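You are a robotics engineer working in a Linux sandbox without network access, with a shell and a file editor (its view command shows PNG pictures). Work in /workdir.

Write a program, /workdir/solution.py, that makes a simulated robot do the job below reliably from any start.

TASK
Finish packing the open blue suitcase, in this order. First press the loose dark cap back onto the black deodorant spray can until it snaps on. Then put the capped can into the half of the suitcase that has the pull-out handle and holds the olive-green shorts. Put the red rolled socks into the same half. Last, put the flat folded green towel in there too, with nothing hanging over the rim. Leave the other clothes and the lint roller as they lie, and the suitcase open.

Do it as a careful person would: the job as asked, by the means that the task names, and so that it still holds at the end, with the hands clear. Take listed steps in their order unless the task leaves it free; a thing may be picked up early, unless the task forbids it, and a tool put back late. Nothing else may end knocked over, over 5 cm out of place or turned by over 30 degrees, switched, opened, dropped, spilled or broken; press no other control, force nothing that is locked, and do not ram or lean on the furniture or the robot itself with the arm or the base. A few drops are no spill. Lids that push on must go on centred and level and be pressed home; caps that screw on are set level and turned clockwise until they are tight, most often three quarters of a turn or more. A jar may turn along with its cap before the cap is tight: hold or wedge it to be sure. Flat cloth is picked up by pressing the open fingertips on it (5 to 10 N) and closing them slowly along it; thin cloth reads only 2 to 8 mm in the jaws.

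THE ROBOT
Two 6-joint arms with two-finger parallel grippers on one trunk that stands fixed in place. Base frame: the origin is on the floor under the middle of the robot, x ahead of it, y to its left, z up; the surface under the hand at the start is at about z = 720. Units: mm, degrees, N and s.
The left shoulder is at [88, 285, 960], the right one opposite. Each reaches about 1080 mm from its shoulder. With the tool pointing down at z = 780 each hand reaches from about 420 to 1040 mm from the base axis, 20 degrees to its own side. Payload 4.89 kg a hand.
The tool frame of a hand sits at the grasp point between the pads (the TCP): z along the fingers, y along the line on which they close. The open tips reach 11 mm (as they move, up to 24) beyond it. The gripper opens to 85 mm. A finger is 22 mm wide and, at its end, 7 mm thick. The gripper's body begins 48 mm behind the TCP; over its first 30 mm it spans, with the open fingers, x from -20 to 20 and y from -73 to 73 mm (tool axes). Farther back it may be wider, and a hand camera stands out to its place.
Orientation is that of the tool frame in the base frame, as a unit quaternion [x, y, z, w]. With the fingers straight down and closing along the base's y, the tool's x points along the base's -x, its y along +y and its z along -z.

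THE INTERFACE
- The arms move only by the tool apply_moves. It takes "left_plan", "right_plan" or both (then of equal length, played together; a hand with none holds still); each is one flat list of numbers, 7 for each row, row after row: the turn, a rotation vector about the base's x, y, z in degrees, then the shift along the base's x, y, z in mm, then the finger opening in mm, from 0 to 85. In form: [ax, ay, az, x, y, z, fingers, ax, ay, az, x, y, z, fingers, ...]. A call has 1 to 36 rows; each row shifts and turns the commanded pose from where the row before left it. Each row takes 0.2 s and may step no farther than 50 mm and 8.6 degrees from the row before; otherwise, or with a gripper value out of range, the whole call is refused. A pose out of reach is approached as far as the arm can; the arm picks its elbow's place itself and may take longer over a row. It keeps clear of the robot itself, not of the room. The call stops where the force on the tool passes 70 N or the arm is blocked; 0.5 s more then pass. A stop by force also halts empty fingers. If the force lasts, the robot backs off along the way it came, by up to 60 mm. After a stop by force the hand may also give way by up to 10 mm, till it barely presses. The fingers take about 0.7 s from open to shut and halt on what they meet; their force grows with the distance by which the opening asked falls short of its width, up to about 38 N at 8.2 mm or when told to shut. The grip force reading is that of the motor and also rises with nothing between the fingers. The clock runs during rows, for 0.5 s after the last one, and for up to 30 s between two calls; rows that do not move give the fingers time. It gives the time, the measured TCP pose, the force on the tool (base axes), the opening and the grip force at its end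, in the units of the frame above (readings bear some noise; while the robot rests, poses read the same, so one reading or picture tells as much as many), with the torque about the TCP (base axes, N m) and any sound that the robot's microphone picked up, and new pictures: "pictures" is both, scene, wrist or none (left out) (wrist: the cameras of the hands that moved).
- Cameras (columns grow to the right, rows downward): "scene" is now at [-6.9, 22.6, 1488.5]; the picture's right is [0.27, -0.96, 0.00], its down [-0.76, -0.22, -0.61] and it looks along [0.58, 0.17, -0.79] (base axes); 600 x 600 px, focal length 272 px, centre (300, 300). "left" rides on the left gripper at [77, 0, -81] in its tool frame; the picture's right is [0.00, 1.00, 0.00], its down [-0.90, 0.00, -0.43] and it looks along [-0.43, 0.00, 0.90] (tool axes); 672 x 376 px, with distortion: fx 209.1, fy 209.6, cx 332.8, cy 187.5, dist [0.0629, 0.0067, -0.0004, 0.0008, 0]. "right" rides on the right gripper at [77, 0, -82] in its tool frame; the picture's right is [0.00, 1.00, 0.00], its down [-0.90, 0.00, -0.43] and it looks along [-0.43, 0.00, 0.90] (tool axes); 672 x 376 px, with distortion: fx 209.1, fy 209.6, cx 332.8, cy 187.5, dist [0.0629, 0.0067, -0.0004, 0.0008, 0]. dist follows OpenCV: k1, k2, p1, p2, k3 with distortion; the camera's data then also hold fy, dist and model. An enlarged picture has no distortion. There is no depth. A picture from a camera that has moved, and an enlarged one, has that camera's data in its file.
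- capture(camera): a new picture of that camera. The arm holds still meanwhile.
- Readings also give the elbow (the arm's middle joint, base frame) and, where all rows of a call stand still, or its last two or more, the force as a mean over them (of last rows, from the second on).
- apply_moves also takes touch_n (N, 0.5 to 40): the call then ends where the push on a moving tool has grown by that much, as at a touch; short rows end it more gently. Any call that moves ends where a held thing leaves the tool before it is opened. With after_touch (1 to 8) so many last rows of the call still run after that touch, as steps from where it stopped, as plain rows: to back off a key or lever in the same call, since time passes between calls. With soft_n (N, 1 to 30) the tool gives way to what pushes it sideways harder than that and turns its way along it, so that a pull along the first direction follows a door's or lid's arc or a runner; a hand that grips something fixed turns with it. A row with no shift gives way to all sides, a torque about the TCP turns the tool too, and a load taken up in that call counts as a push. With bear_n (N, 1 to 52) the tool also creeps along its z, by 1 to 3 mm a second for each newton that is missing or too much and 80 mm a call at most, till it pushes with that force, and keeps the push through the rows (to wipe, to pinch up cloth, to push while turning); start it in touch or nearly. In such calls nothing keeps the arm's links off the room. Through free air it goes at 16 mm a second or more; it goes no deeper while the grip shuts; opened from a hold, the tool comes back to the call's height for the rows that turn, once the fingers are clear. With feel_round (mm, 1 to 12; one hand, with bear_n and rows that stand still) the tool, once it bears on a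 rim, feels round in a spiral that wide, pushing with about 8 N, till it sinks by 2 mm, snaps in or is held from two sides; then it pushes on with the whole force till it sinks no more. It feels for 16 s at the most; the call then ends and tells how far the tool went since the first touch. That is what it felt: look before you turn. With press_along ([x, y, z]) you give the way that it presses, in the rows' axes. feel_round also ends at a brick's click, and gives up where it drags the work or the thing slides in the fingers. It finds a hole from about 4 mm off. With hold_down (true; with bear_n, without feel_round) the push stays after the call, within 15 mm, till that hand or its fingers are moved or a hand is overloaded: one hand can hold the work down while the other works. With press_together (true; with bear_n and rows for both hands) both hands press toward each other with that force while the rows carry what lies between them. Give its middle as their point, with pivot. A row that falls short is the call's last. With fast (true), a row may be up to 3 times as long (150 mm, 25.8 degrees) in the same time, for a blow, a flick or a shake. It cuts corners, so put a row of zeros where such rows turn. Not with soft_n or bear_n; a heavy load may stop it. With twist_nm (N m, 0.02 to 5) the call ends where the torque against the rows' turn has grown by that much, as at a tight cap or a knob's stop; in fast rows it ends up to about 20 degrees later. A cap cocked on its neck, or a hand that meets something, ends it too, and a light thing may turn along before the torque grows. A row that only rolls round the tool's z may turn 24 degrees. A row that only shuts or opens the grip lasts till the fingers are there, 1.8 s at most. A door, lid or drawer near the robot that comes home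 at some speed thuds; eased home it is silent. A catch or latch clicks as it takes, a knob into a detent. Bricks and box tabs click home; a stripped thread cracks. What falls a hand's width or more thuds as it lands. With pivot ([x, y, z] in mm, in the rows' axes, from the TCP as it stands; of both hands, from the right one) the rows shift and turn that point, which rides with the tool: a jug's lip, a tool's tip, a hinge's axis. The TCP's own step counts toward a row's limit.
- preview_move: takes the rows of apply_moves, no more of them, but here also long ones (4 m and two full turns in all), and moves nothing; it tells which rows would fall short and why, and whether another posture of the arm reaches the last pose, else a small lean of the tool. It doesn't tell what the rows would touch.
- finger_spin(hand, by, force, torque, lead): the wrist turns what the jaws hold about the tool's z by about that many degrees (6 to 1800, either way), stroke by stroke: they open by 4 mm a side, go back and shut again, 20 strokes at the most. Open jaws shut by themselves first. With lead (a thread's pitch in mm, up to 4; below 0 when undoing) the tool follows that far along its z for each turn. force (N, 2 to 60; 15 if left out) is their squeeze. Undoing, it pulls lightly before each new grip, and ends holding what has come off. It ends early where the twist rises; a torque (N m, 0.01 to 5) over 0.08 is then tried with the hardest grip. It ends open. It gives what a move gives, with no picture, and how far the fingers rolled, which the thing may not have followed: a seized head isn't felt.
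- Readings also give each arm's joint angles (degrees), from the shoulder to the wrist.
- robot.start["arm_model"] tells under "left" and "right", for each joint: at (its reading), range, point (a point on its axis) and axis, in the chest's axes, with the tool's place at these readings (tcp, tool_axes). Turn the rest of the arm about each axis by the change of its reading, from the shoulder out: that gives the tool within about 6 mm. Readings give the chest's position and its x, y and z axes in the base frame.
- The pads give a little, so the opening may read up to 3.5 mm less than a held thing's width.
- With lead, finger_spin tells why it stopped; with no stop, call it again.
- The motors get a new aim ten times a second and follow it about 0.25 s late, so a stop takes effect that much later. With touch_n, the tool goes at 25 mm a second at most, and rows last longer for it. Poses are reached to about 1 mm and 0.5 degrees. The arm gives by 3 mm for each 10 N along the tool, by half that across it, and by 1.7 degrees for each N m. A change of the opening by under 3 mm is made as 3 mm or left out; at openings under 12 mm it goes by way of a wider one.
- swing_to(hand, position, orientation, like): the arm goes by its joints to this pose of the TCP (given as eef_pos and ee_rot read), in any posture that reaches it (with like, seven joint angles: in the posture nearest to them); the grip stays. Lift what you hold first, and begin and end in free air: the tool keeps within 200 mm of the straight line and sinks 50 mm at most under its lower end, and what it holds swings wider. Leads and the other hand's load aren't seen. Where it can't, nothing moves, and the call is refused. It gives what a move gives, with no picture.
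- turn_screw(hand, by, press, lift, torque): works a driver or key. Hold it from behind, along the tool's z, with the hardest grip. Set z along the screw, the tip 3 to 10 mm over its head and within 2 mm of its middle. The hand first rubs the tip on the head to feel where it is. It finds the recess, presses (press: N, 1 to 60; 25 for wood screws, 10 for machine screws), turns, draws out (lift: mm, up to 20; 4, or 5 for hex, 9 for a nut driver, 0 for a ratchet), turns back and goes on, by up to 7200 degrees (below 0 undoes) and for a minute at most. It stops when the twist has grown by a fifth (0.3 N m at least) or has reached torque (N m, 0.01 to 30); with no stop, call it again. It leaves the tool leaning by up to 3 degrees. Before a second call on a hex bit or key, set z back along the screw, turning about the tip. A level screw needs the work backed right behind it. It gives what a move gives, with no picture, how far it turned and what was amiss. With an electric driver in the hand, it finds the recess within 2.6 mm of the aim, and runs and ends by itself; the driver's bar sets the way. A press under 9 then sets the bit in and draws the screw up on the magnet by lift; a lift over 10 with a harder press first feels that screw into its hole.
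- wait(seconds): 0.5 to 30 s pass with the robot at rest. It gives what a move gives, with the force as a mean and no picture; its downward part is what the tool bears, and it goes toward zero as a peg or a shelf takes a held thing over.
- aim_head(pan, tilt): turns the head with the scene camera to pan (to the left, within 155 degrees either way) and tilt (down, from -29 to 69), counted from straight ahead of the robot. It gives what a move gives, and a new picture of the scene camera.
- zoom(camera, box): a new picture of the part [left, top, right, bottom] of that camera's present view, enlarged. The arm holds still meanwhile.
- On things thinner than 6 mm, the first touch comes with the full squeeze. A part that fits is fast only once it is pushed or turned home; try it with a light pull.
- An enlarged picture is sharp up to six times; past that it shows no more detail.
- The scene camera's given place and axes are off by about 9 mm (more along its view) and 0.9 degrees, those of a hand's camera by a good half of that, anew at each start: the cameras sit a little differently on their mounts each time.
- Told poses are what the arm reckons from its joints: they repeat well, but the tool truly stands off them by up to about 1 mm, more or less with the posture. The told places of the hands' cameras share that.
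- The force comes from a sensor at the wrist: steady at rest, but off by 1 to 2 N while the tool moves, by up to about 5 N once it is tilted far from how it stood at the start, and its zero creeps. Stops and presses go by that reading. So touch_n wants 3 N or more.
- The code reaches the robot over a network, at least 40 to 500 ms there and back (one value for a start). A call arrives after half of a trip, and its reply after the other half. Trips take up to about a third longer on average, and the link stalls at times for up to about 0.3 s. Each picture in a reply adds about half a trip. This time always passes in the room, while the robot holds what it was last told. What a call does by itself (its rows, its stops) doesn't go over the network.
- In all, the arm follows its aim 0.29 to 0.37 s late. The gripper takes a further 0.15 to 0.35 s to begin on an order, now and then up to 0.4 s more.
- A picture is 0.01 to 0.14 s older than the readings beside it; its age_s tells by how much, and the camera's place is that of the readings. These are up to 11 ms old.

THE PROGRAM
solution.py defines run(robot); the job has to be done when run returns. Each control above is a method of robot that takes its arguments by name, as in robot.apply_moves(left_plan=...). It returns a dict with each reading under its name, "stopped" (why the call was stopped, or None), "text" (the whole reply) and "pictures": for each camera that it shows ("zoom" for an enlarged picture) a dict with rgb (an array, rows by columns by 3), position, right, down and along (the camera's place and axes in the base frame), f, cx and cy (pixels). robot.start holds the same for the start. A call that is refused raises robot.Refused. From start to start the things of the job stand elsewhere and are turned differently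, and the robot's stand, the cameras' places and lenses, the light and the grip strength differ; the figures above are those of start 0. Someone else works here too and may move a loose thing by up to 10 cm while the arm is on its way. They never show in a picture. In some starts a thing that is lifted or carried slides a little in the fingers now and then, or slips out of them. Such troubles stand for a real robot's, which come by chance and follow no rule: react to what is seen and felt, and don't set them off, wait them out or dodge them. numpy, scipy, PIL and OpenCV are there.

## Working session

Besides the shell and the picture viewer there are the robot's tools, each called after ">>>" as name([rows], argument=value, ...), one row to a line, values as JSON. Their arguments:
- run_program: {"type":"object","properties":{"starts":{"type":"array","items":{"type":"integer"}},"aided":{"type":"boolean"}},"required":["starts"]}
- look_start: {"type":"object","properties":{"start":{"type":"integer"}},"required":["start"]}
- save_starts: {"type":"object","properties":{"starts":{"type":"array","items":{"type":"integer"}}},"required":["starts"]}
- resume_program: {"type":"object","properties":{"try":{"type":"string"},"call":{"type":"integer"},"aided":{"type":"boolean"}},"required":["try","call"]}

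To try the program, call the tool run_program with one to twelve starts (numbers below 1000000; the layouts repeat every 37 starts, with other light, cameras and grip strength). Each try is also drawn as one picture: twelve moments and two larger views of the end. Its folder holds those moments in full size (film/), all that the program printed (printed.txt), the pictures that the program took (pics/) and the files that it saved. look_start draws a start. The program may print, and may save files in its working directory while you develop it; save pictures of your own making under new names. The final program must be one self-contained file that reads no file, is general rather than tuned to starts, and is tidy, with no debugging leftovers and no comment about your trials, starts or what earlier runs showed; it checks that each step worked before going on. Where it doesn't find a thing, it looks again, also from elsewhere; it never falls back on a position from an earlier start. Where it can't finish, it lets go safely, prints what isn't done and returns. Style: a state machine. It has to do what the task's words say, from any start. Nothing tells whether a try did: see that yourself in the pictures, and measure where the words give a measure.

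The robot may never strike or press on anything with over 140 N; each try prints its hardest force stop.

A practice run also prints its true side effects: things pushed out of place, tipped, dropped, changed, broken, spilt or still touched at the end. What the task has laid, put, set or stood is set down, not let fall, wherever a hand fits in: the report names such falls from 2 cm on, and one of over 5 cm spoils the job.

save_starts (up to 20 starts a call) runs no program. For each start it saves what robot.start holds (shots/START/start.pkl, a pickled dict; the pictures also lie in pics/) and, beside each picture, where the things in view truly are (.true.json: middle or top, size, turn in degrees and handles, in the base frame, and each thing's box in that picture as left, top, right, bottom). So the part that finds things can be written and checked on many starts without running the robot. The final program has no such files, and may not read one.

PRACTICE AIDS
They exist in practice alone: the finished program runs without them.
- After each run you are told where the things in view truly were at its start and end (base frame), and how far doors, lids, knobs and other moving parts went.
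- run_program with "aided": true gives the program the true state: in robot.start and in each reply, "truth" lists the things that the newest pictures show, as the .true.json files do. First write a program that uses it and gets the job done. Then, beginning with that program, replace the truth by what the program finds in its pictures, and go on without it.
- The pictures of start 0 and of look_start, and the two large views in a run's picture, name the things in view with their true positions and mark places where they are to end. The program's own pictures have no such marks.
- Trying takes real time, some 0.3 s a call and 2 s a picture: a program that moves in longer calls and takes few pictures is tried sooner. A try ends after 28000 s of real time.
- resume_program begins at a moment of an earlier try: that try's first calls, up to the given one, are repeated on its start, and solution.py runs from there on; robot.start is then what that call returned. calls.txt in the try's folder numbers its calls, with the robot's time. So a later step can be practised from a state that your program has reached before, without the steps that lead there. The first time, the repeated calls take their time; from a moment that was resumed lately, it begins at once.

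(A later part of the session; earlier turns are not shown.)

```bash
cd /workdir && cat src/a_head.py src/b_*.py src/c_*.py
```

```text
"""Cap the deodorant can, then pack the can, the socks and the towel into the suitcase.

Lengths are in mm, angles in degrees, forces in N; places are in the robot's base frame.
"""
import math
import re
from collections import Counter
from dataclasses import dataclass, replace
from enum import Enum, auto
from itertools import product

import cv2
import numpy as np
from scipy import ndimage, optimize
from scipy.spatial.transform import Rotation

# Sizes of the things of the job.
TABLE_Z = 720.0
RADIUS = 24.0                   # of the can and of its cap
CAP_HEIGHT = 43.0
BODY_HEIGHT = 124.0             # the cap's seat on the can
COLLAR_HEIGHT = 141.0           # the metal ring round the nozzle
COLLAR_RADIUS = 16.0
BARE_HEIGHT = 154.0
CAPPED_HEIGHT = BODY_HEIGHT + CAP_HEIGHT
SOCKS_RADIUS = 28.0
SOCKS_LENGTH = 76.0
TOWEL_SIZE = (300.0, 210.0)
TOWEL_THICKNESS = 9.0
HALF_SIZE = np.array([547.0, 395.0])    # one half of the suitcase, over its rim
HALF_GAP = 6.0
CORNER_RADIUS = 56.0
WALL = 10.5
WHEEL = (310.0, 145.0)          # along and across a half
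FITTINGS = ((0.0, 210.0, 28.0), (168.0, 76.0, 6.0))     # side handle and lock: middle, length and depth on the wall
RIM_Z = TABLE_Z + 120.0
LINING_Z = TABLE_Z + 26.0
SHORTS_Z = LINING_Z + 40.0

# The robot's build.
SHOULDER_Z = 960.0
UPPER_ARM, FOREARM = 425.0, 392.0
WRIST_SIDE, WRIST_AHEAD, WRIST_TO_TCP = 134.0, 100.0, 242.0
OPEN = 85.0
TRAVEL_Z = TABLE_Z + 235.0      # above all that stands on the table

UP = np.array([0.0, 0.0, 1.0])


# ---------------------------------------------------------------- geometry

def unit(v):
    return np.asarray(v, float) / np.linalg.norm(v)


def heading(degrees):
    """Level unit vector with this azimuth."""
    return np.array([math.cos(math.radians(degrees)), math.sin(math.radians(degrees)), 0.0])


def azimuth(v):
    return math.degrees(math.atan2(v[1], v[0]))


def at_height(p, z):
    return np.array([p[0], p[1], z], float)


def apart(p, q):
    """Level distance between two places."""
    return math.hypot(p[0] - q[0], p[1] - q[1])


def turned(axis, degrees):
    return Rotation.from_rotvec(unit(axis) * degrees, degrees=True).as_matrix()


def tool_axes(camera_side, tilt=0.0):
    """Tool pointing down with its camera toward this azimuth, its tip then swung that way by tilt."""
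    x = heading(camera_side)
    y = np.cross(-UP, x)
    return turned(y, tilt) @ np.column_stack([x, y, -UP])


def tip_reach(opening):
    """How far the fingertips stand beyond the TCP."""
    return 24.0 - 13.0 * (opening / OPEN) ** 2


# ---------------------------------------------------------------- the arms

class Failed(Exception):
    """A step did not work out; the message says why."""


class Slipped(Failed):
    """What a hand held has left its fingers."""

    def __init__(self, name, place):
        super().__init__(f"the {name} slipped out of the fingers")
        self.name, self.place = name, place


class Arm:
    """One arm: its reach, its motions and its latest readings."""

    def __init__(self, link, name):
        self.link, self.name = link, name
        self.side = 1.0 if name == "left" else -1.0
        self.base = np.array([60.0, 420.0 * self.side, SHOULDER_Z])
        self.opening = OPEN
        self.holding = None
        self.rest = (np.array([430.0, 640.0 * self.side, 1100.0]), tool_axes(180.0))

    def reading(self, key):
        return self.link.readings[f"{self.name}_{key}"]

    @property
    def place(self):
        return np.array(self.reading("eef_pos"), float)

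    @property
    def axes(self):
        return Rotation.from_quat(self.reading("ee_rot")).as_matrix()

    @property
    def width(self):
        return float(self.reading("gripper_width"))

    def _wrist(self, place, pointing):
        """The wrist's centre, the arm plane's outward and sideways directions, and the wrist's axis."""
        centre = place - WRIST_TO_TCP * pointing
        distance = max(apart(centre, self.base), WRIST_SIDE)
        outward = heading(azimuth(centre - self.base) + self.side * math.degrees(math.asin(WRIST_SIDE / distance)))
        sideways = np.cross(UP, outward)
        return centre, outward, sideways, np.cross(pointing, sideways)

    def roll(self, place, axes):
        """The last joint's angle at a pose."""
        zero = -unit(self._wrist(place, axes[:, 2])[3])
        return math.degrees(math.atan2(np.cross(zero, axes[:, 0]) @ axes[:, 2], zero @ axes[:, 0]))

    def ease(self, place, axes):
        """How far a pose lies inside the arm's reach, roughly in mm; below 0 it lies outside."""
        centre, outward, _, axis = self._wrist(place, axes[:, 2])
        arm = centre - WRIST_AHEAD * unit(axis) - self.base
        stretch = math.hypot(arm @ outward, arm[2])
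        return min(UPPER_ARM + FOREARM - 3.0 - stretch, stretch - 150.0, apart(centre, self.base) - 215.0,
                   3.0 * (170.0 - abs(self.roll(place, axes))), 200.0 * (np.linalg.norm(axis) - 0.35))

    def shape(self, place, axes, opening):
        """Balls (centres, radii) that cover the hand, its camera and the wrist at a pose."""
        half, tip = opening / 2.0, tip_reach(opening)
        finger = [(x, half + 4.0, tip - z, 5.0) for x in (-6.0, 6.0) for z in (5.0, 17.0, 29.0)]
        finger += [(0.0, half + 11.0, tip - 42.0, 14.0), (0.0, 0.75 * half + 22.0, tip - 62.0, 20.0),
                   (0.0, 0.25 * half + 42.0, -76.0, 20.0), (0.0, 20.0, -70.0, 20.0)]
        balls = np.array([(x, s * y, z, r) for x, y, z, r in finger for s in (-1.0, 1.0)]
                         + [(0.0, 0.0, -112.0, 42.0), (0.0, 0.0, -160.0, 46.0), (0.0, 0.0, -WRIST_TO_TCP, 62.0),
                            (82.0, 0.0, -93.0, 26.0), (55.0, 0.0, -110.0, 14.0)])
        centre, _, sideways, axis = self._wrist(place, axes[:, 2])
        inner = centre - WRIST_AHEAD * unit(axis)
        joints = [inner, inner + self.side * 127.0 * sideways]
        return np.vstack([place + balls[:, :3] @ axes.T, joints]), np.append(balls[:, 3], [62.0, 62.0])

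    def _between(self, start, end, share):
        """The pose part way between two others, the last joint turning within its range."""
        (p0, a0), (p1, a1) = start, end
        place, pointing = p0 + share * (p1 - p0), unit(a0[:, 2] + share * (a1[:, 2] - a0[:, 2]))
        roll = (1.0 - share) * self.roll(p0, a0) + share * self.roll(p1, a1)
        x = turned(pointing, roll) @ -unit(self._wrist(place, pointing)[3])
        return place, np.column_stack([x, np.cross(pointing, x), pointing])

    def _leg(self, start, end, step):
        """Rows from one pose to another."""
        turn = Rotation.from_matrix(end[1] @ start[1].T).as_rotvec(degrees=True)
        if np.linalg.norm(turn) < 30.0 and abs(self.roll(*start) - self.roll(*end)) < 180.0:
            count = max(1, math.ceil(np.linalg.norm(end[0] - start[0]) / step), math.ceil(np.linalg.norm(turn) / 7.0))
            return [[*(turn / count), *((end[0] - start[0]) / count), self.opening]] * count
        count = max(4, math.ceil(np.linalg.norm(end[0] - start[0]) / step))
        while True:
            poses = [self._between(start, end, share) for share in np.linspace(0.0, 1.0, count + 1)]
            rows = [[*Rotation.from_matrix(b[1] @ a[1].T).as_rotvec(degrees=True), *(b[0] - a[0]), self.opening]
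                    for a, b in zip(poses, poses[1:])]
            if max(np.linalg.norm(row[:3]) for row in rows) <= 8.0:
                return rows
            count += 2

    def _play(self, rows, **options):
        """Runs rows, in as many calls as they need, and tells why they stopped early, if they did."""
        for first in range(0, len(rows), 36):
            plan = [float(v) for row in rows[first:first + 36] for v in row]
            stopped = self.link.call("apply_moves", **{f"{self.name}_plan": plan}, **options)["stopped"]
            if self.holding and ("left the tool" in (stopped or "") or self.width < self.holding[1]):
                name, self.holding = self.holding[0], None
                raise Slipped(name, self.place)
            if stopped:
                return stopped
        return None

    def _rows(self, poses, step):
        rows, last = [], (self.place, self.axes)
        for place, axes in poses:
            pose = (np.array(place, float), last[1] if axes is None else axes)
            rows += self._leg(last, pose, step)
            last = pose
        return rows

    def follow(self, poses, step=45.0):
        """Goes through poses (place, axes or None) in free air."""
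        stopped = self._play(self._rows(poses, step))
        if stopped and np.linalg.norm(self.place - poses[-1][0]) > 10.0:
            raise Failed(f"the {self.name} arm was stopped on its way ({stopped})")

    def go(self, place, axes=None, step=45.0):
        self.follow([(place, axes)], step)

    def settle(self, place, axes):
        """Goes to a pose and takes up what is left of the way."""
        self.go(place, axes, 25.0)
        if np.linalg.norm(self.place - place) > 1.2:
            self.go(place, axes, 25.0)

    def feel_to(self, place, force, step=5.0):
        """Moves slowly toward a place; tells whether it touched something first."""
        return self._play(self._rows([(place, None)], step), touch_n=force) is not None

    def bear(self, force, rows, openings=()):
        """Pushes along the tool with this force, standing still or while the fingers shut."""
        plan = [[0.0] * 6 + [self.opening]] * rows + [[0.0] * 6 + [width] for width in openings]
        self.opening = plan[-1][-1]
        self._play(plan, bear_n=force)

    def drag(self, shift, force):
        """Moves level while it pushes down with this force."""
        self._play(self._rows([(self.place + shift, None)], 4.0), bear_n=force)

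    def fingers(self, opening):
        """Opens or shuts the fingers and waits till they rest."""
        self.opening = float(opening)
        self._play([[0.0] * 6 + [self.opening]])
        if abs(self.width - opening) > 2.0 and self.reading("grasp_force") < 15.0:
            self.link.call("wait", seconds=0.8)

    def let_go(self, opening):
        self.holding = None
        self.fingers(opening)

    def travel(self, place, axes, height=TRAVEL_Z, step=45.0):
        """Goes to a pose by a way that keeps at least this high."""
        start, poses = self.place, []
        if apart(start, place) > 25.0 or Rotation.from_matrix(axes @ self.axes.T).magnitude() > 0.2:
            if start[2] < height - 5.0:
                poses.append((at_height(start, height), None))
            if place[2] < height - 5.0:
                poses.append((at_height(place, height), axes))
        self.follow(poses + [(place, axes)], step)

    def park(self):
        if np.linalg.norm(self.place - self.rest[0]) > 5.0:
            self.travel(*self.rest)


class Link:
    """Passes calls on to the robot, keeps its latest readings and sounds, and lets one arm work at a time."""

    def __init__(self, robot):
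        self.robot = robot
        self.readings = dict(robot.start)
        self.heard = []
        self.arms = Arm(self, "left"), Arm(self, "right")

    @property
    def snapped(self):
        """Whether the cap was heard to snap on, and not to pop off since."""
        return self.heard[-1:] == ["snap"]

    def use(self, arm):
        if arm is not self.arm:
            self.arm.park()
        self.arm = arm
        return arm

    def park(self):
        for arm in self.arms:
            arm.park()

    def call(self, control, **arguments):
        reply = getattr(self.robot, control)(**arguments)
        self.readings.update(reply)
        for line in reply["text"].splitlines():
            if line.startswith("heard"):
                self.heard += re.findall("snap|pop", line)
        return reply


# ---------------------------------------------------------------- the room

@dataclass
class Thing:
    """Where a loose thing lies."""
    centre: np.ndarray
    axis: np.ndarray            # toward the head of the can or the cap, else its long way
    shape: object = None
    sure: bool = True           # whether the picture left no doubt that it is the thing

    @property
    def upright(self):
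        """Whether it stands on one of its ends."""
        return abs(self.axis[2]) > 0.9

    @property
    def top(self):
        return self.centre + (self.shape.length / 2.0 if self.upright else self.shape.radius) * UP

    def shifted(self, shift):
        return replace(self, centre=self.centre + shift)

    def same(self, other):
        """Whether another look showed the same shape in much the same place."""
        return (other is not None and self.shape is other.shape and self.upright == other.upright
                and apart(self.centre, other.centre) < 25.0)

    def spine(self):
        """Places along its axis, from foot to head."""
        half = max(self.shape.length / 2.0 - self.shape.radius, 0.0)
        return self.centre + np.linspace(-half, half, 5)[:, None] * self.axis

    def posts(self):
        """Upright posts (x, y, radius, top) that cover it."""
        if self.upright:
            foot = self.centre[2] - self.shape.length / 2.0
            return [(*self.centre[:2], radius, foot + height + 4.0) for height, radius in self.shape.profile[1:]]
        return [(x, y, self.shape.radius + 3.0, z + self.shape.radius) for x, y, z in self.spine()]


@dataclass
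class Cloth(Thing):
    """Where a cloth lies, and the places that it covers."""
    places: np.ndarray = None
    flat: bool = False


@dataclass
class Half:
    """One half of the open suitcase."""
    centre: np.ndarray
    yaw: float                  # of its long side, pointing away from the robot
    hinge: float = -1.0         # the side on which the other half lies: +1 left, -1 right
    shorts: tuple = (0.0, 0.0)  # the lowest and the highest (along, across) that the shorts cover

    def point(self, along, across, z=RIM_Z):
        return at_height(self.centre + along * heading(self.yaw) + across * heading(self.yaw + 90.0), z)

    def local(self, points):
        offset = np.asarray(points, float)[..., :2] - self.centre[:2]
        return offset @ np.column_stack([heading(self.yaw)[:2], heading(self.yaw + 90.0)[:2]])

    def other(self):
        return Half(self.point(0.0, self.hinge * (HALF_SIZE[1] + HALF_GAP), 0.0), self.yaw, -self.hinge)

    def rim(self, inset=0.0):
        """Points along the rim, so far within its outer edge, and its direction at each."""
        (a, b), shares = HALF_SIZE / 2.0 - CORNER_RADIUS, np.linspace(-1.0, 1.0, 10)
        marks = [(a, share * b, 0.0) for share in shares] + [(share * a, b, 90.0) for share in shares]
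        marks += [(a, b, 30.0), (a, b, 60.0), (-a, b, 120.0), (-a, b, 150.0)]
        marks += [(-along, -across, angle + 180.0) for along, across, angle in marks]
        points = [self.point(x, y) + (CORNER_RADIUS - inset) * heading(self.yaw + angle) for x, y, angle in marks]
        return np.array(points), np.array([heading(self.yaw + angle + 90.0) for _, _, angle in marks])

    def outside(self, points):
        """Level distance of points from the rim's outer edge, below 0 within it."""
        q = np.abs(self.local(points)) - (HALF_SIZE / 2.0 - CORNER_RADIUS)
        return np.linalg.norm(np.maximum(q, 0.0), axis=-1) + np.minimum(q.max(axis=-1), 0.0) - CORNER_RADIUS

    def beside(self, points):
        """Level distance of points from the whole suitcase, below 0 within it."""
        return np.minimum(self.outside(points), self.other().outside(points))

    def holds(self, points, margin=0.0):
        return bool(np.all(self.outside(points) < -WALL - margin))

    def wheels(self):
        """Where the wheels may be, at either end."""
        return [half.point(end * WHEEL[0], side * WHEEL[1])
                for half in (self, self.other()) for end in (-1.0, 1.0) for side in (-1.0, 1.0)]

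    def floor(self, points):
        """The height of what lies under points: the table, the lining or the shorts."""
        local = self.local(points)
        on_shorts = np.all((local > self.shorts[0]) & (local < self.shorts[1]), axis=-1)
        return np.where(on_shorts, SHORTS_Z, np.where(self.beside(points) < 0.0, LINING_Z, TABLE_Z))

    def _obstacles(self, points, posts):
        """The level distance of each point from the walls, their fittings and each upright post; and their tops."""
        along, across = self.local(points).T
        outward = -self.hinge * across - HALF_SIZE[1] / 2.0
        fittings = np.min([np.maximum(np.abs(np.abs(along) - middle) - length / 2.0,
                                      np.abs(outward - depth / 2.0) - depth / 2.0)
                           for middle, length, depth in FITTINGS], axis=0)
        walls = np.abs(self.beside(points) + WALL / 2.0) - WALL / 2.0
        posts = np.reshape(posts, (-1, 4))
        to_posts = np.linalg.norm(points[:, None, :2] - posts[:, :2], axis=2) - posts[:, 2]
        return np.column_stack([walls, fittings, to_posts]), np.array([RIM_Z, RIM_Z, *posts[:, 3]])

    def level_gap(self, points, posts):
        return self._obstacles(points, posts)[0].min(axis=1)

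    def clearance(self, balls, posts):
        """The least gap between balls and the floor or any obstacle."""
        centres, radii = balls
        level, tops = self._obstacles(centres, posts)
        above = centres[:, 2:] - tops
        gaps = np.where(level > 0.0, np.hypot(level, np.maximum(above, 0.0)), np.maximum(level, above)).min(axis=1)
        over_floor = centres[:, 2] - self.floor(centres) + np.where(radii > 15.0, -10.0, 8.0)
        return float((np.minimum(gaps, over_floor) - radii).min())
```

```bash
cd /workdir && cat src/d_*.py
```

```text
# ---------------------------------------------------------------- pictures

class Picture:
    """An undistorted picture together with the pose of its camera."""

    def __init__(self, data, error=np.zeros(6), cast=np.zeros(2)):
        self.rgb = np.asarray(data["rgb"], np.float32)
        self.smooth = cv2.GaussianBlur(self.rgb, (0, 0), 1.8)
        self.white = np.percentile(self.smooth, 99.5) + 1.0
        self.told = np.array(data["position"], float), np.array([data["right"], data["down"], data["along"]], float)
        self.focal = float(data["f"])
        self.middle = np.array([data["cx"], data["cy"]], float) - 0.5
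        self.cast = cast
        self._edges = {}
        self.correct(error)

    def correct(self, error):
        """Sets the camera's pose off the told one by a shift and a turn about its own axes."""
        position, frame = self.told
        self.position = position + error[:3] @ frame
        self.frame = Rotation.from_rotvec(error[3:], degrees=True).as_matrix().T @ frame

    def pixels(self, points):
        seen = (points - self.position) @ self.frame.T
        return self.middle + self.focal * seen[..., :2] / np.maximum(seen[..., 2:], 1.0)

    def scale(self, point):
        """Pixels for each mm at a place."""
        return self.focal / max((point - self.position) @ self.frame[2], 50.0)

    def shows(self, points):
        pixels = self.pixels(points)
        return np.all((pixels >= 0.0) & (pixels <= np.array(self.rgb.shape[1::-1]) - 1.0), axis=-1)

    @staticmethod
    def sample(image, pixels):
        """The image's values at any array of pixels; zero beyond its border."""
        flat = pixels.reshape(-1, 2).astype(np.float32)
        grid = np.pad(flat, ((0, -len(flat) % 1024), (0, 0))).reshape(-1, 1024, 2)
        values = cv2.remap(image, grid, None, cv2.INTER_LINEAR)
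        return values.reshape(-1, *image.shape[2:])[:len(flat)].reshape(*pixels.shape[:-1], *image.shape[2:])

    def tints(self, points):
        """How much redder and how much bluer than green places are, as logarithms, less the camera's cast."""
        logs = np.log(self.sample(self.smooth, self.pixels(points)) + 4.0)
        return logs[..., 0] - logs[..., 1] - self.cast[0], logs[..., 2] - logs[..., 1] - self.cast[1]

    def paleness(self, points):
        """How near to white the picture is at places, from 0 to 1."""
        return self.sample(self.smooth, self.pixels(points)).min(axis=-1) / self.white

    def edges(self, blur, crisp):
        """Edge directions as doubled-angle vectors: up to 1 long on a clear edge, or (crisp) growing with contrast."""
        key = (round(max(blur, 0.8), 1), crisp)
        if key not in self._edges:
            smooth = cv2.GaussianBlur(np.sqrt(self.rgb + 6.0), (0, 0), key[0])
            du, dv = (cv2.Sobel(smooth, cv2.CV_32F, *order) for order in ((1, 0), (0, 1)))
            uu, vv, uv = (du * du).sum(axis=2), (dv * dv).sum(axis=2), (du * dv).sum(axis=2)
            power = uu + vv + 6.0 * np.percentile(uu + vv, 35) + (0.6 / key[0]) ** 2
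            self._edges[key] = np.dstack([uu - vv, 2.0 * uv]) / (power ** (0.7 if crisp else 1.0))[..., None]
        return self._edges[key]

    def agreement(self, outline, blur, crisp=False):
        """How well outlines (points, their directions, their weights) lie on the picture's edges."""
        points, directions, weights = outline
        pixels = self.pixels(points)
        run = self.pixels(points + directions) - pixels
        du, dv = run[..., 0], run[..., 1]
        edge = self.sample(self.edges(blur, crisp), pixels)
        along = (edge[..., 0] * (dv * dv - du * du) - edge[..., 1] * 2.0 * du * dv) / (du * du + dv * dv + 1e-9)
        return (along * weights).sum(axis=-1) / weights.sum(axis=-1)

    def contrast(self, inner, outer):
        """How much lighter sets of places are than others, from -1 to 1; blue counts as dark."""
        light, dark = (self.sample(self.smooth, self.pixels(points))[..., 0].mean(axis=-1) for points in (inner, outer))
        return (light - dark) / (light + dark + 10.0)


def grid(centre, reach, step):
    """Places on a level square grid round a centre."""
    steps = np.arange(-math.ceil(reach / step), math.ceil(reach / step) + 1) * step
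    return centre + np.stack(np.broadcast_arrays(steps[:, None], steps[None, :], 0.0), axis=-1)


@dataclass(frozen=True)
class Shape:
    """A turned solid: corners (height, radius) of its profile from foot to head, and how much each ring counts."""
    profile: tuple
    ring_weights: tuple
    side_weight: float
    look: object = None         # scores its skin when it lies

    @property
    def length(self):
        return self.profile[-1][0]

    @property
    def radius(self):
        return self.profile[0][1]

    def outline(self, centres, axis, eye, count=24):
        """The edges that an eye sees of the solid at each of these centres."""
        centres = np.asarray(centres, float)[..., None, :]
        corners = np.array([(0.0, 0.0), *self.profile, (self.length, 0.0)]) - (self.length / 2.0, 0.0)
        faces = np.diff(corners, axis=0)
        first = unit(np.cross(axis, (0.6, 0.48, 0.64)))
        angles = np.linspace(0.0, 2.0 * math.pi, count, endpoint=False)[:, None]
        spokes = np.cos(angles) * first + np.sin(angles) * np.cross(axis, first)
        parts = []
        for (height, radius), before, after, weight in zip(corners[1:], faces, faces[1:], self.ring_weights):
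            if weight:
                points = centres + height * axis + radius * spokes
                facing = [((eye - points) * (rise * spokes - widening * axis)).sum(axis=-1) > 0.0
                          for rise, widening in (before, after)]
                parts.append((points, np.cross(axis, spokes), weight * (facing[0] | facing[1])))
        toward = eye - centres - ((eye - centres) @ axis)[..., None] * axis
        distance = np.maximum(np.linalg.norm(toward, axis=-1, keepdims=True), 1e-3)
        near = np.minimum(RADIUS / distance, 1.0)
        straight = max(height for height, radius in self.profile if radius >= RADIUS - 1.0)
        heights = np.linspace(0.05, 0.95, count // 2)[:, None] * straight + corners[1][0]
        for side in (-1.0, 1.0):
            spoke = (near * toward + side * np.sqrt(1.0 - near ** 2) * np.cross(axis, toward)) / distance
            slant = np.clip(2.0 * (distance - RADIUS) / np.linalg.norm(eye - centres, axis=-1, keepdims=True), 0.0, 1.0)
            parts.append((centres + heights * axis + RADIUS * spoke, axis, self.side_weight * slant[..., 0]))
        return (np.concatenate([points for points, _, _ in parts], axis=-2),
                np.concatenate([np.broadcast_to(way, points.shape[-2:]) for points, way, _ in parts]),
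                np.concatenate([np.broadcast_to(weight, points.shape[:-1]) for points, _, weight in parts], axis=-1))

    def score(self, picture, centres, axis, blur, count=48, crisp=False):
        """How well the solid at each of these centres fits a picture: by its edges, and by its skin if it lies."""
        def skin(heights, asides):
            side = np.cross(axis, eye - centres[..., None, :])
            side /= np.linalg.norm(side, axis=-1, keepdims=True)
            along, aside = (marks.reshape(-1, 1) for marks in np.meshgrid(heights, asides))
            front = centres[..., None, :] + 0.7 * RADIUS * np.cross(side, axis)
            return front + (along - self.length / 2.0) * axis + aside * side

        eye, centres = picture.position, np.asarray(centres, float)
        blur *= picture.scale(centres.reshape(-1, 3).mean(axis=0))
        score = picture.agreement(self.outline(centres, axis, eye, count), blur, crisp)
        return score + self.look(picture, skin, axis, blur) if abs(axis[2]) < 0.5 else score


def labelled(picture, skin, axis, blur):
    """The can's label is lighter than the can above it and than what lies beside it."""
    label = skin((15, 35, 55, 75, 95), (-15, 0, 15))
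    darker = skin((112, 132, 152), (-16, 16)), skin((25, 55, 85), (-32, 32))
    lack = np.min([picture.contrast(label, places) for places in darker], axis=0) - 0.25
    return np.minimum(lack, 0.15 * lack)


def glossy(picture, skin, axis, blur):
    """The cap is dark grey, and shaded in streaks along its axis."""
    places = skin((8, 21, 34), (-16, -8, 0, 8, 16))
    colour = np.clip(np.hypot(*picture.tints(places)) - 0.25, 0.0, 0.6).mean(axis=-1)
    pallor = np.maximum(np.percentile(picture.paleness(places), 30.0, axis=-1) - 0.2, 0.0)
    return 0.25 * picture.agreement((places, axis, np.ones(15)), blur) - 0.05 - colour - 3.0 * pallor


BARE_CAN = Shape(((0.0, RADIUS), (BODY_HEIGHT, RADIUS), (137.0, COLLAR_RADIUS), (COLLAR_HEIGHT, COLLAR_RADIUS),
                  (COLLAR_HEIGHT, 13.0), (COLLAR_HEIGHT, 8.0), (BARE_HEIGHT, 8.0)),
                 (0.7, 0.7, 0, 1, 0.7, 0, 1), 1.5, labelled)
CAN_TOP = Shape(BARE_CAN.profile, (0, 0, 0, 1, 0.7, 0, 1), 0.0)
CAPPED_CAN = Shape(((0.0, RADIUS), (BODY_HEIGHT - 1.0, RADIUS), (CAPPED_HEIGHT - 5.0, RADIUS - 1.0),
                    (CAPPED_HEIGHT, 0.0)), (0.8, 0.5, 1, 0), 1.5, labelled)
CAP = Shape(((0.0, RADIUS), (CAP_HEIGHT - 3.0, RADIUS - 0.5), (CAP_HEIGHT - 1.0, RADIUS - 1.5), (CAP_HEIGHT, 0.0)),
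            (1, 0, 1, 0), 1.4, glossy)
SOCKS = Shape(((0.0, SOCKS_RADIUS), (SOCKS_LENGTH, SOCKS_RADIUS)), (1, 1), 1.0)


def fit(picture, thing):
    """How well a thing fits a picture, up to 1."""
    return float(thing.shape.score(picture, thing.centre, thing.axis, 0.8))


def polish(picture, thing, reach, senses=(1.0,)):
    """Shifts a guess till it fits a picture best; one that lies is also turned, and slid along in these senses."""
    def choose(places, axes, blur):
        scores = np.array([shape.score(picture, places, way, blur, crisp=thing.upright) for way in axes])
        way, place = np.unravel_index(scores.argmax(), scores.shape)
        return places[place], axes[way]

    centre, axis, shape = thing.centre, thing.axis, thing.shape
    for step in (reach / 3.0, reach / 9.0, reach / 27.0):
        turns = [0] if thing.upright else range(-3, 4)
        axes = [turned(UP, turn * step * 160.0 / shape.length) @ axis for turn in turns]
        centre, axis = choose(grid(centre, 3.0 * step, step).reshape(-1, 3), axes, max(0.6 * step, 0.5))
        if not thing.upright:
            slides = np.linspace(-0.4, 0.4, 101)[:, None] * shape.length * axis
            centre, axis = choose(centre + slides, [sense * axis for sense in senses], 0.8)
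    return Thing(centre, axis, shape)


def matches(picture, half, shape, centre, reach, lying=False, count=6):
    """The best matches of a shape that stands or lies on the floor within reach of a place."""
    step = 5.0 if lying else 3.0
    axes = [heading(angle) for angle in range(0, 360, 12)] if lying else [UP]
    places = grid(centre, reach, step)
    places[..., 2] = half.floor(places) + (RADIUS if lying else shape.length / 2.0)
    inside = picture.shows(places) & (np.linalg.norm((places - centre)[..., :2], axis=-1) <= reach + step)
    if not inside.any():
        return []
    scores = np.full((len(axes), *inside.shape), -2.0)
    for layer, axis in zip(scores, axes):
        layer[inside] = np.concatenate([shape.score(picture, part, axis, 0.5 * step, 16)
                                        for part in np.array_split(places[inside], 1 + inside.sum() // 4000)])
    tops = np.argwhere((scores == ndimage.maximum_filter(scores, size=(3, 7, 7))) & inside)
    tops = tops[np.argsort(-scores[tuple(tops.T)])[:count]]
    found = [polish(picture, Thing(places[row, column], axes[way], shape), 1.3 * step, (1.0, -1.0))
             for way, row, column in tops]
    return sorted(found, key=lambda thing: -fit(picture, thing))


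def fit_suitcase(picture, half, reach, turn):
    """Moves a half within reach, and turns it within turn, till both halves' rims sit best; gives (score, half)."""
    def agreement(places, yaw, blur, crisp):
        model = Half(np.zeros(3), yaw, half.hinge)
        points, directions = np.concatenate([model.rim(), model.rim(WALL), model.other().rim()], axis=1)
        outline = places + points, directions, np.repeat([1.0, 0.8, 0.4], len(points) // 3)
        return picture.agreement(outline, blur * picture.scale(half.point(0.0, 0.0)), crisp)

    step = min(reach / 16.0, 12.0)
    while step > 0.6:
        places = grid(half.centre, reach, step).reshape(-1, 1, 3)
        yaws = half.yaw + grid(np.zeros(3), turn, step / 4.0)[0, :, 1]
        scores = np.array([agreement(places, yaw, 0.5 * step, step < 6.0) for yaw in yaws])
        yaw, place = np.unravel_index(scores.argmax(), scores.shape)
        half = replace(half, centre=places[place, 0], yaw=float(yaws[yaw]))
        reach, turn, step = 1.6 * step, 0.3 * step, 0.3 * step
    return float(agreement(half.centre, half.yaw, 1.5, False)), half


COLOURS = {
    "red": lambda red, blue, pale: (red > 0.35) & (blue > -0.4) & (red - blue > 0.3),
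    "green": lambda red, blue, pale: ((red + blue) * np.maximum(pale / 0.35, 1.0) < -0.28) & (red < 0.0) & (blue < 0.0),
    "olive": lambda red, blue, pale: (np.abs(red) < 0.13) & (blue < -0.11),
    "blue": lambda red, blue, pale: (red < -0.2) & (blue > 0.35),
}
LINING_TINTS = (-0.08, 0.05)
PATCH_STEP = 2.0


def coloured(picture, colour, places):
    """Which places a picture shows in a colour; glare weakens a tint."""
    return COLOURS[colour](*picture.tints(places), picture.paleness(places)) & picture.shows(places)


def patch(picture, colour, centre, reach):
    """The places, level with centre and within reach of it, that the largest patch of a colour covers."""
    places = grid(centre, reach, PATCH_STEP)
    mask = ndimage.binary_closing(coloured(picture, colour, places))
    labels, count = ndimage.label(ndimage.binary_opening(mask, iterations=3))
    return places[labels == 1 + np.bincount(labels.ravel(), minlength=2)[1:].argmax()]


def shows_table(picture, thing):
    """Whether the blue of the table is seen where a thing's top would hide it; its sides may mirror that blue."""
    places = thing.top + np.linspace(-0.42, 0.42, 9)[:, None] * thing.shape.length * at_height(thing.axis, 0.0)
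    return coloured(picture, "blue", places).sum() >= 2


def clutter(picture, half, thing):
    """Posts on whatever is pale close round a thing that lies on the table."""
    places = grid(at_height(thing.centre, TABLE_Z + 20.0), 120.0, 3.0)
    gaps = np.linalg.norm((places[..., None, :] - thing.spine())[..., :2], axis=-1).min(axis=-1) - thing.shape.radius
    pale = ndimage.binary_opening((picture.paleness(places) > 0.4) & (gaps > 5.0) & (gaps < 50.0)
                                  & (half.beside(places) > 20.0), iterations=2)
    return [(x, y, 3.0, TABLE_Z + 28.0) for x, y, _ in places[::2, ::2][pale[::2, ::2]]]


def area(places):
    return len(places) * PATCH_STEP ** 2
```

```bash
cd /workdir && cat src/e_*.py src/f_*.py
```

```text
# ---------------------------------------------------------------- the cameras

class Camera:
    """A camera that takes enlarged pictures of places, corrected for how it truly sits and for its colour cast."""

    def __init__(self, link, name):
        self.link, self.name = link, name
        self.plain = Picture(link.readings["pictures"][name])
        self.error, self.cast = np.zeros(6), np.zeros(2)

    def _zoom(self, place, reach):
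        size = np.array(self.plain.rgb.shape[1::-1])
        half = max(self.plain.scale(place) * reach, size[1] / 12.0)
        middle = np.clip(self.plain.pixels(place), 10.0, size - 10.0)
        box = np.concatenate([np.maximum(middle - half, 0), np.minimum(middle + half, size)])
        reply = self.link.call("zoom", camera=self.name, box=[int(round(v)) for v in box])
        return Picture(reply["pictures"]["zoom"], self.error, self.cast)

    def balance(self, picture, half):
        """Learns the colour cast from the suitcase's grey lining in a picture."""
        places = np.concatenate([grid(part.point(0.0, 0.0, LINING_Z), 120.0, 6.0) for part in (half, half.other())])
        places = places[picture.shows(places)]
        if len(places):
            self.cast = picture.cast = picture.cast + np.median(picture.tints(places), axis=1) - LINING_TINTS


class HeadCamera(Camera):
    def picture(self, place, reach):
        """A picture of all within reach of a place; the head turns to it if need be."""
        way = place - self.plain.position
        if not self.plain.shows(grid(place, reach, reach)).all() and unit(way) @ self.plain.frame[2] < 0.97:
            tilt = math.degrees(math.atan2(-way[2], math.hypot(way[0], way[1])))
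            reply = self.link.call("aim_head", pan=azimuth(way), tilt=min(tilt, 68.0))
            self.plain = Picture(reply["pictures"]["scene"])
        return self._zoom(place, reach)

    def learn(self, seen, true):
        """Shifts the camera's pose so that what was seen at one place would be seen at its true one."""
        self.error[:3] += self.plain.frame @ at_height(true - seen, 0.0)


class HandCamera(Camera):
    def __init__(self, link, arm):
        super().__init__(link, arm.name)
        self.arm = arm
        self.mount = (self.plain.position - arm.place) @ arm.axes, self.plain.frame @ arm.axes

    def picture(self, place, reach):
        self.plain.position = self.arm.place + self.arm.axes @ self.mount[0]
        self.plain.frame = self.mount[1] @ self.arm.axes.T
        return self._zoom(place, reach)

    def pose_over(self, place, height, side, back=0.0, aside=0.0):
        """The tool's pose that puts the camera so high over a place, and so far back and aside from it."""
        axes = tool_axes(side)
        return place + height * UP + axes @ (np.array([back, aside, 0.0]) - self.mount[0]), axes

    def calibrate(self, half, can):
        """Finds how the camera truly sits from five looks at the bare can's top; gives the can's place."""
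        def poses(side):
            top = at_height(can, TABLE_Z + COLLAR_HEIGHT)
            return [self.pose_over(top, height, side + turn, back, aside) for height, turn, back, aside in (
                (230, -90, 0, 0), (165, 0, 120, 0), (165, 0, 40, 100), (165, 0, 40, -100), (160, 90, 0, 0))]

        side = max(range(0, 360, 15), key=lambda side: min(self.link.use(self.arm).ease(*pose) for pose in poses(side)))
        pictures, tops = [], []
        for index in range(5):
            self.arm.travel(*poses(side)[index], height=TABLE_Z + 205.0)
            pictures.append(self.picture(at_height(can, TABLE_Z + COLLAR_HEIGHT), 55.0 if index else 90.0))
            tops.append(best(pictures[-1], matches(pictures[-1], half, CAN_TOP, can, 30.0 if index else 70.0), 0.3))
            if not tops[-1]:
                raise Failed("the can's top was not seen where the can had stood")
            can = tops[0].centre

        def misfit(guess, pixels):
            top, misses = at_height(guess[6:], TABLE_Z + COLLAR_HEIGHT), []
            for picture, pixel in zip(pictures, pixels):
                picture.correct(guess[:6])
                misses.append((picture.pixels(top) - pixel) / picture.scale(top))
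            return np.concatenate([*misses, 0.4 * guess[:6] / (4.0, 4.0, 6.0, 0.5, 0.5, 0.5)])

        for _ in range(2):
            pixels = [picture.pixels(at_height(top.centre, TABLE_Z + COLLAR_HEIGHT))
                      for picture, top in zip(pictures, tops)]
            solution = optimize.least_squares(misfit, np.concatenate([np.zeros(6), can[:2]]), args=(pixels,))
            can = at_height(solution.x[6:], can[2])
            tops = [polish(picture, Thing(can, UP, CAN_TOP), 4.0) for picture in pictures]
        if max(apart(top.centre, can) for top in tops) > 2.0 or np.median(list(map(fit, pictures, tops))) < 0.5:
            raise Failed("the looks at the can's top do not agree")
        self.error = solution.x[:6]
        return can


def best(picture, things, least):
    """The thing whose outline fits best, if it fits at least so well."""
    winner = max(things, key=lambda thing: fit(picture, thing), default=None)
    return winner if winner and fit(picture, winner) >= least else None


class Eyes:
    """Finds the suitcase and the loose things, and remembers where they were last seen."""

    TABLE_VIEWS = [np.array([520.0, y, TABLE_Z + 50.0]) for y in (50.0, 550.0, -450.0)]
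    SWEEP = [np.array([x, y, TABLE_Z + 30.0]) for x in (330.0, 590.0, 850.0) for y in np.arange(-680.0, 800.0, 240.0)]

    def __init__(self, link):
        self.link = link
        self.head = HeadCamera(link, "scene")
        self.hands = {arm: HandCamera(link, arm) for arm in link.arms}
        self.half = None
        self.seen = {}
        self.clutter = []               # round the thing that was spotted last

    # What one picture shows.

    def _solid(self, picture, place, reach, standing, lying, possible=lambda thing: True):
        """The best match of a shape that stands or, unless that is a sure one, lies; each is (shapes, sure fit)."""
        found = []
        for (shapes, _), lies in ((standing, False), (lying, True)):
            found += [thing for shape in shapes for thing in matches(picture, self.half, shape, place, reach, lies)
                      if possible(thing) and not shows_table(picture, thing)]
            thing = best(picture, found, 0.5)
            if thing and fit(picture, thing) > (standing if thing.upright else lying)[1]:
                return thing
        return thing and replace(thing, sure=False)

    def _can(self, picture, place, reach):
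        shapes = BARE_CAN, CAPPED_CAN
        return self._solid(picture, place, reach, (shapes, 0.62), (shapes[self.link.snapped:], 0.55))

    def _cap(self, picture, place, reach):
        def possible(cap):
            """The can's top and the suitcase's wheels look much like the cap."""
            sight = cap.centre + np.linspace(0.0, 0.6, 40)[:, None, None] * (picture.position - cap.centre)
            return (np.linalg.norm(sight - self.seen["can"].spine(), axis=-1).min() > RADIUS + 12.0
                    and min(apart(cap.centre, wheel) for wheel in self.half.wheels()) > 55.0)

        return self._solid(picture, place, reach, ([CAP], 0.68), ([CAP], 0.6), possible)

    def _socks(self, picture, place, reach):
        places = patch(picture, "red", at_height(place, self.half.floor(place) + SOCKS_RADIUS), reach + 50.0)
        if not 0.3 < area(places) / (2.0 * SOCKS_RADIUS * SOCKS_LENGTH) < 2.0:
            return None
        long_way = np.linalg.eigh(np.cov(places[:, :2].T))[1][:, 1]
        return Thing(places.mean(axis=0), heading(azimuth(long_way)), SOCKS)

    def _towel(self, picture, place, reach):
        places = patch(picture, "green", at_height(place, TABLE_Z + TOWEL_THICKNESS), reach + 200.0)
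        if area(places) < 0.15 * np.prod(TOWEL_SIZE):
            return None
        centre, size, angle = cv2.minAreaRect(places[:, :2].astype(np.float32))
        centre = at_height(centre, places[0, 2])
        flat = (np.abs(np.sort(size) - np.sort(TOWEL_SIZE)).max() < 30.0 and area(places) > 0.85 * np.prod(size)
                and self.half.beside(places).min() > 0.0)
        return Cloth(centre, heading(angle + 90.0 * (size[1] > size[0])), places=places, flat=flat)

    def spot(self, name, camera, place, reach):
        """Takes a picture and gives the thing that it shows within reach of a place, or None."""
        picture = camera.picture(place, reach + {"towel": 150.0, "can": 50.0}.get(name, 25.0))
        thing = getattr(self, f"_{name}")(picture, place, reach)
        lies = thing and name in ("can", "cap") and not thing.upright
        self.clutter = clutter(picture, self.half, thing) if lies else []
        return thing

    # Looking round.

    def over(self, place, height=330.0, sides=range(0, 360, 15), back=30.0):
        """Brings a hand's camera over a place, the left one where it reaches; gives that camera."""
        options = []
        for arm, camera in self.hands.items():
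            for side in sides:
                for extra in (0.0, 120.0, 260.0):
                    pose = camera.pose_over(at_height(place, TABLE_Z), height, side, back + extra)
                    turn = abs(arm.roll(*pose) - arm.roll(arm.place, arm.axes))
                    merit = 5.0 * min(arm.ease(*pose), 15.0) + 40.0 * arm.side - 0.4 * extra - 0.05 * turn
                    inland = self.half.local(pose[0])[0] if arm.holding else 0.0
                    options.append((merit + 0.2 * inland, camera, pose))
        _, camera, pose = max(options, key=lambda option: option[0])
        arm = self.link.use(camera.arm)
        arm.opening = arm.opening if arm.holding else OPEN
        arm.travel(*pose)
        return camera

    def _above(self, name, place):
        """Brings a hand's camera to where it sees the whole of a thing that is at a place."""
        return self.over(place, 430.0, back=80.0) if name == "towel" else self.over(place)

    def _looks(self, name):
        """Cameras, places and reaches to try in turn for a thing, nearest to where it was last seen first."""
        last = self.seen.get(name) or (self.seen["can"] if name == "cap" else None)
        near = last.centre if last else self.half.point(0.0, -self.half.hinge * 300.0)
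        if last:
            yield self._above(name, near), near, 140.0
        views = [(self.head, place, 380.0) for place in self.TABLE_VIEWS]
        views += [(camera, at_height(arm.rest[0], TABLE_Z), 220.0) for arm, camera in self.hands.items()]
        for view in sorted(views, key=lambda view: apart(view[1], near)):
            self.link.park()
            yield view
        for place in sorted(self.SWEEP, key=lambda place: apart(place, near)):
            yield self.over(place, 370.0, back=90.0), place, 180.0

    def _remember(self, name, thing):
        """Notes where a thing is; pictures do not tell the cap's two ends apart, so they keep their sense."""
        if name == "cap" and name in self.seen and thing.axis @ self.seen[name].axis < -0.7:
            thing.axis = -thing.axis
        self.seen[name] = thing
        return thing

    def lose(self, name, place):
        """Notes that a thing has come down somewhere under a place."""
        self.seen[name] = replace(self.seen[name], centre=at_height(place, self.half.floor(place) + RADIUS))

    def find(self, name):
        """Searches for a thing till a hand's camera has seen it from above, beyond doubt or as it was seen before."""
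        known = self.seen.get(name)
        for camera, place, reach in self._looks(name):
            thing = self.spot(name, camera, place, reach)
            for _ in range(3):
                if thing is None:
                    break
                if camera is not self.head and apart(thing.centre, place) < 35.0 and (thing.sure or thing.same(known)):
                    return self._remember(name, thing)
                known, place = thing if thing.sure else known, thing.centre
                camera = self._above(name, place)
                thing = self.spot(name, camera, place, 70.0)
        raise Failed(f"the {name} was not found")

    def check(self, name, reach=60.0):
        """Looks at a thing again from where the working hand is; gives how far it is from where it was seen."""
        old, camera = self.seen[name], self.hands[self.link.arm]
        if name in ("can", "cap"):
            picture = camera.picture(old.centre, reach + 0.3 * old.shape.length)
            if old.upright:
                new = best(picture, matches(picture, self.half, old.shape, old.centre, reach), 0.35)
            else:
                new = best(picture, [polish(picture, old, 9.0)], 0.35)
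        else:
            new = self.spot(name, camera, old.centre, reach)
        if new is None:
            raise Failed(f"the {name} is no longer where it was seen")
        return apart(old.centre, self._remember(name, new).centre)

    def find_suitcase(self):
        """Finds the half that holds the shorts, roughly: with the head's camera, or else with a hand's."""
        self.link.park()
        for by_head, place in product((True, False), self.TABLE_VIEWS):
            camera = self.head if by_head else self.over(place, 480.0, [90.0], 150.0)
            picture = camera.picture(place, 600.0)
            for turn in (12.0, 90.0):
                score, half = fit_suitcase(picture, Half(at_height(place, 0.0), 0.0), 360.0, turn)
                if score > 0.4:
                    camera.balance(picture, half)
                    for part in (half, half.other()):
                        if area(self._shorts(picture, part)) > 8000.0:
                            self.half = part
                            return
        raise Failed("the suitcase with the shorts was not found")

    @staticmethod
    def _shorts(picture, half):
        places = patch(picture, "olive", half.point(0.0, 0.0, SHORTS_Z), HALF_SIZE[1] / 2.0 + 50.0)
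        return places[half.outside(places) < -WALL]

    def overview(self):
        """Looks into the half from above and measures its rim anew; gives the picture."""
        half, free = self.half, -self.half.hinge
        camera = self.over(half.point(0.0, 0.0), 480.0, [half.yaw + 90.0 * free], 150.0)
        picture = camera.picture(half.point(0.0, 20.0 * free), 420.0)
        score, half = fit_suitcase(picture, half, 40.0, 3.0)
        if score < 0.35:
            raise Failed("the suitcase's rim was not seen where it had been")
        self.half = half
        return picture

    def survey(self):
        """Finds the suitcase and the can, and learns how the cameras sit."""
        self.find_suitcase()
        rough = self.half
        can = self.find("can")
        if can.upright and can.shape is BARE_CAN:
            can.centre = self.hands[self.link.arm].calibrate(self.half, can.centre)
        picture = self.overview()
        self.hands[self.link.arm].balance(picture, self.half)
        shorts = self._shorts(picture, self.half)
        if not len(shorts):
            raise Failed("the shorts were not seen in the suitcase")
        self.half.shorts = tuple(np.percentile(self.half.local(shorts), (2.0, 98.0), axis=0))
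        self.head.learn(rough.centre, self.half.centre)

    def free_places(self, near):
        """Places on the bare table with room round them, the nearest first."""
        self.link.park()
        places = grid(at_height(self.TABLE_VIEWS[0] + (50.0, 200.0, 0.0), TABLE_Z), 400.0, 4.0)
        picture = self.head.picture(places.mean(axis=(0, 1)), 450.0)
        bare = ndimage.binary_closing(coloured(picture, "blue", places), iterations=3)
        room = 4.0 * ndimage.distance_transform_edt(bare & (self.half.beside(places) > 10.0))
        return sorted(places[::4, ::4][room[::4, ::4] > 52.0], key=lambda place: apart(place, near))[:25]


# ---------------------------------------------------------------- planning a grasp

@dataclass(frozen=True)
class Grip:
    """How the fingers hold a round thing."""
    opening: float              # before and after
    slant: float = 0.0          # the tool's tilt when the thing stands on its foot
    rise: float = 0.0           # of the TCP along the thing's axis, from its middle
    short: float = 0.0          # how far the TCP stays short of that axis

    def poses(self, thing):
        """The tool's poses that hold a thing so, each with its roll round the thing's axis."""
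        if thing.upright:
            options = [(side, 0.0) for side in range(0, 360, 10 if self.slant else 5)]
        else:
            options = [(azimuth(thing.axis) + flip, roll) for flip in (0.0, 180.0) for roll in (0, 15, -15, 30, -30)]
        for side, roll in options:
            lean = math.degrees(math.atan2(thing.axis @ heading(side), thing.axis[2]))
            tilt = (self.slant - lean + 180.0) % 360.0 - 180.0
            if abs(tilt) <= 70.0:
                axes = turned(thing.axis, roll) @ tool_axes(side, tilt)
                yield thing.centre + self.rise * thing.axis - self.short * axes[:, 2], axes, roll


@dataclass
class Move:
    """A plan to take a thing from where it is to a goal."""
    arm: Arm
    grip: Grip
    grasp: tuple                # the tool's poses
    release: tuple = None
    goal: Thing = None
    room: float = 0.0           # round the hand at the grasp, in mm


def approach(place, axes, distance=60.0):
    """The place from which the hand closes in on a pose: behind and above it, between the planes of the pads."""
    return place - distance * axes[:, 2] + 0.6 * distance * (UP - axes[2, 1] * axes[:, 1])


class Planner:
    """Chooses the arm, the grip and the poses that leave the hand most room."""

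    AMPLE = 10.0

    def __init__(self, arms, half, posts):
        self.arms, self.half, self.posts = arms, half, posts

    def pose(self, arm, grip, thing, roll_before):
        """The best pose for a grip on a thing, as (merit, room, pose); the less the last joint turns, the better."""
        options = [(-1e3, -1e3, None)]
        for place, axes, roll in grip.poses(thing):
            above = at_height(approach(place, axes), max(TRAVEL_Z, place[2] + 60.0))
            ease = min(arm.ease(place, axes), arm.ease(above, axes))
            if ease > 0.0:
                room = self.half.clearance(arm.shape(place, axes, grip.opening), self.posts)
                margin = min(room, ease / 2.0)
                merit = min(margin, self.AMPLE) + 0.01 * min(margin - 40.0, 0.0) - 0.1 * abs(roll)
                options.append((merit - 0.002 * abs(arm.roll(place, axes) - roll_before), room, (place, axes)))
        return max(options, key=lambda option: option[0])

    def move(self, thing, grips, goals):
        """The best way to take a thing to one of the goals; it favours the left arm and earlier grips and goals."""
        top, chosen = -200.0, None
        for arm in self.arms:
            for rank, grip in enumerate(grips):
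                merit, room, grasp = self.pose(arm, grip, thing, arm.roll(arm.place, arm.axes))
                merit -= 0.8 * rank + 5.0 * (1.0 - arm.side)
                for goal in goals:
                    bound = merit - 0.04 * apart(goal.centre, goals[0].centre)
                    if bound + self.AMPLE > top:
                        goal_merit, _, release = self.pose(arm, grip, goal, arm.roll(*grasp))
                        if bound + goal_merit > top:
                            top, chosen = bound + goal_merit, Move(arm, grip, grasp, release, goal, room)
        if chosen is None:
            raise Failed("no hand can reach it")
        return chosen

    def room_round(self, thing):
        """The level gap between a thing and the walls or posts."""
        places = thing.spine()
        return float(self.half.level_gap(places, self.posts).min()) - thing.shape.radius

    def beds(self, shape, along, across, slack=0.0):
        """Free places for a thing to lie across the half with slack at its foot, nearest to the wished one first."""
        half, wish, beds = self.half, self.half.point(along, across, LINING_Z + shape.radius), []
        for place in sorted(grid(wish, 300.0, 15.0).reshape(-1, 3), key=lambda place: apart(place, wish)):
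            for way in (90.0, -90.0):
                bed = Thing(place, heading(half.yaw + way), shape)
                if (len(beds) < 180 and half.holds(place) and np.all(half.floor(bed.spine()) == LINING_Z)
                        and min(self.room_round(bed), self.room_round(bed.shifted(-slack * bed.axis))) > 9.0):
                    beds.append(bed)
        return beds
```

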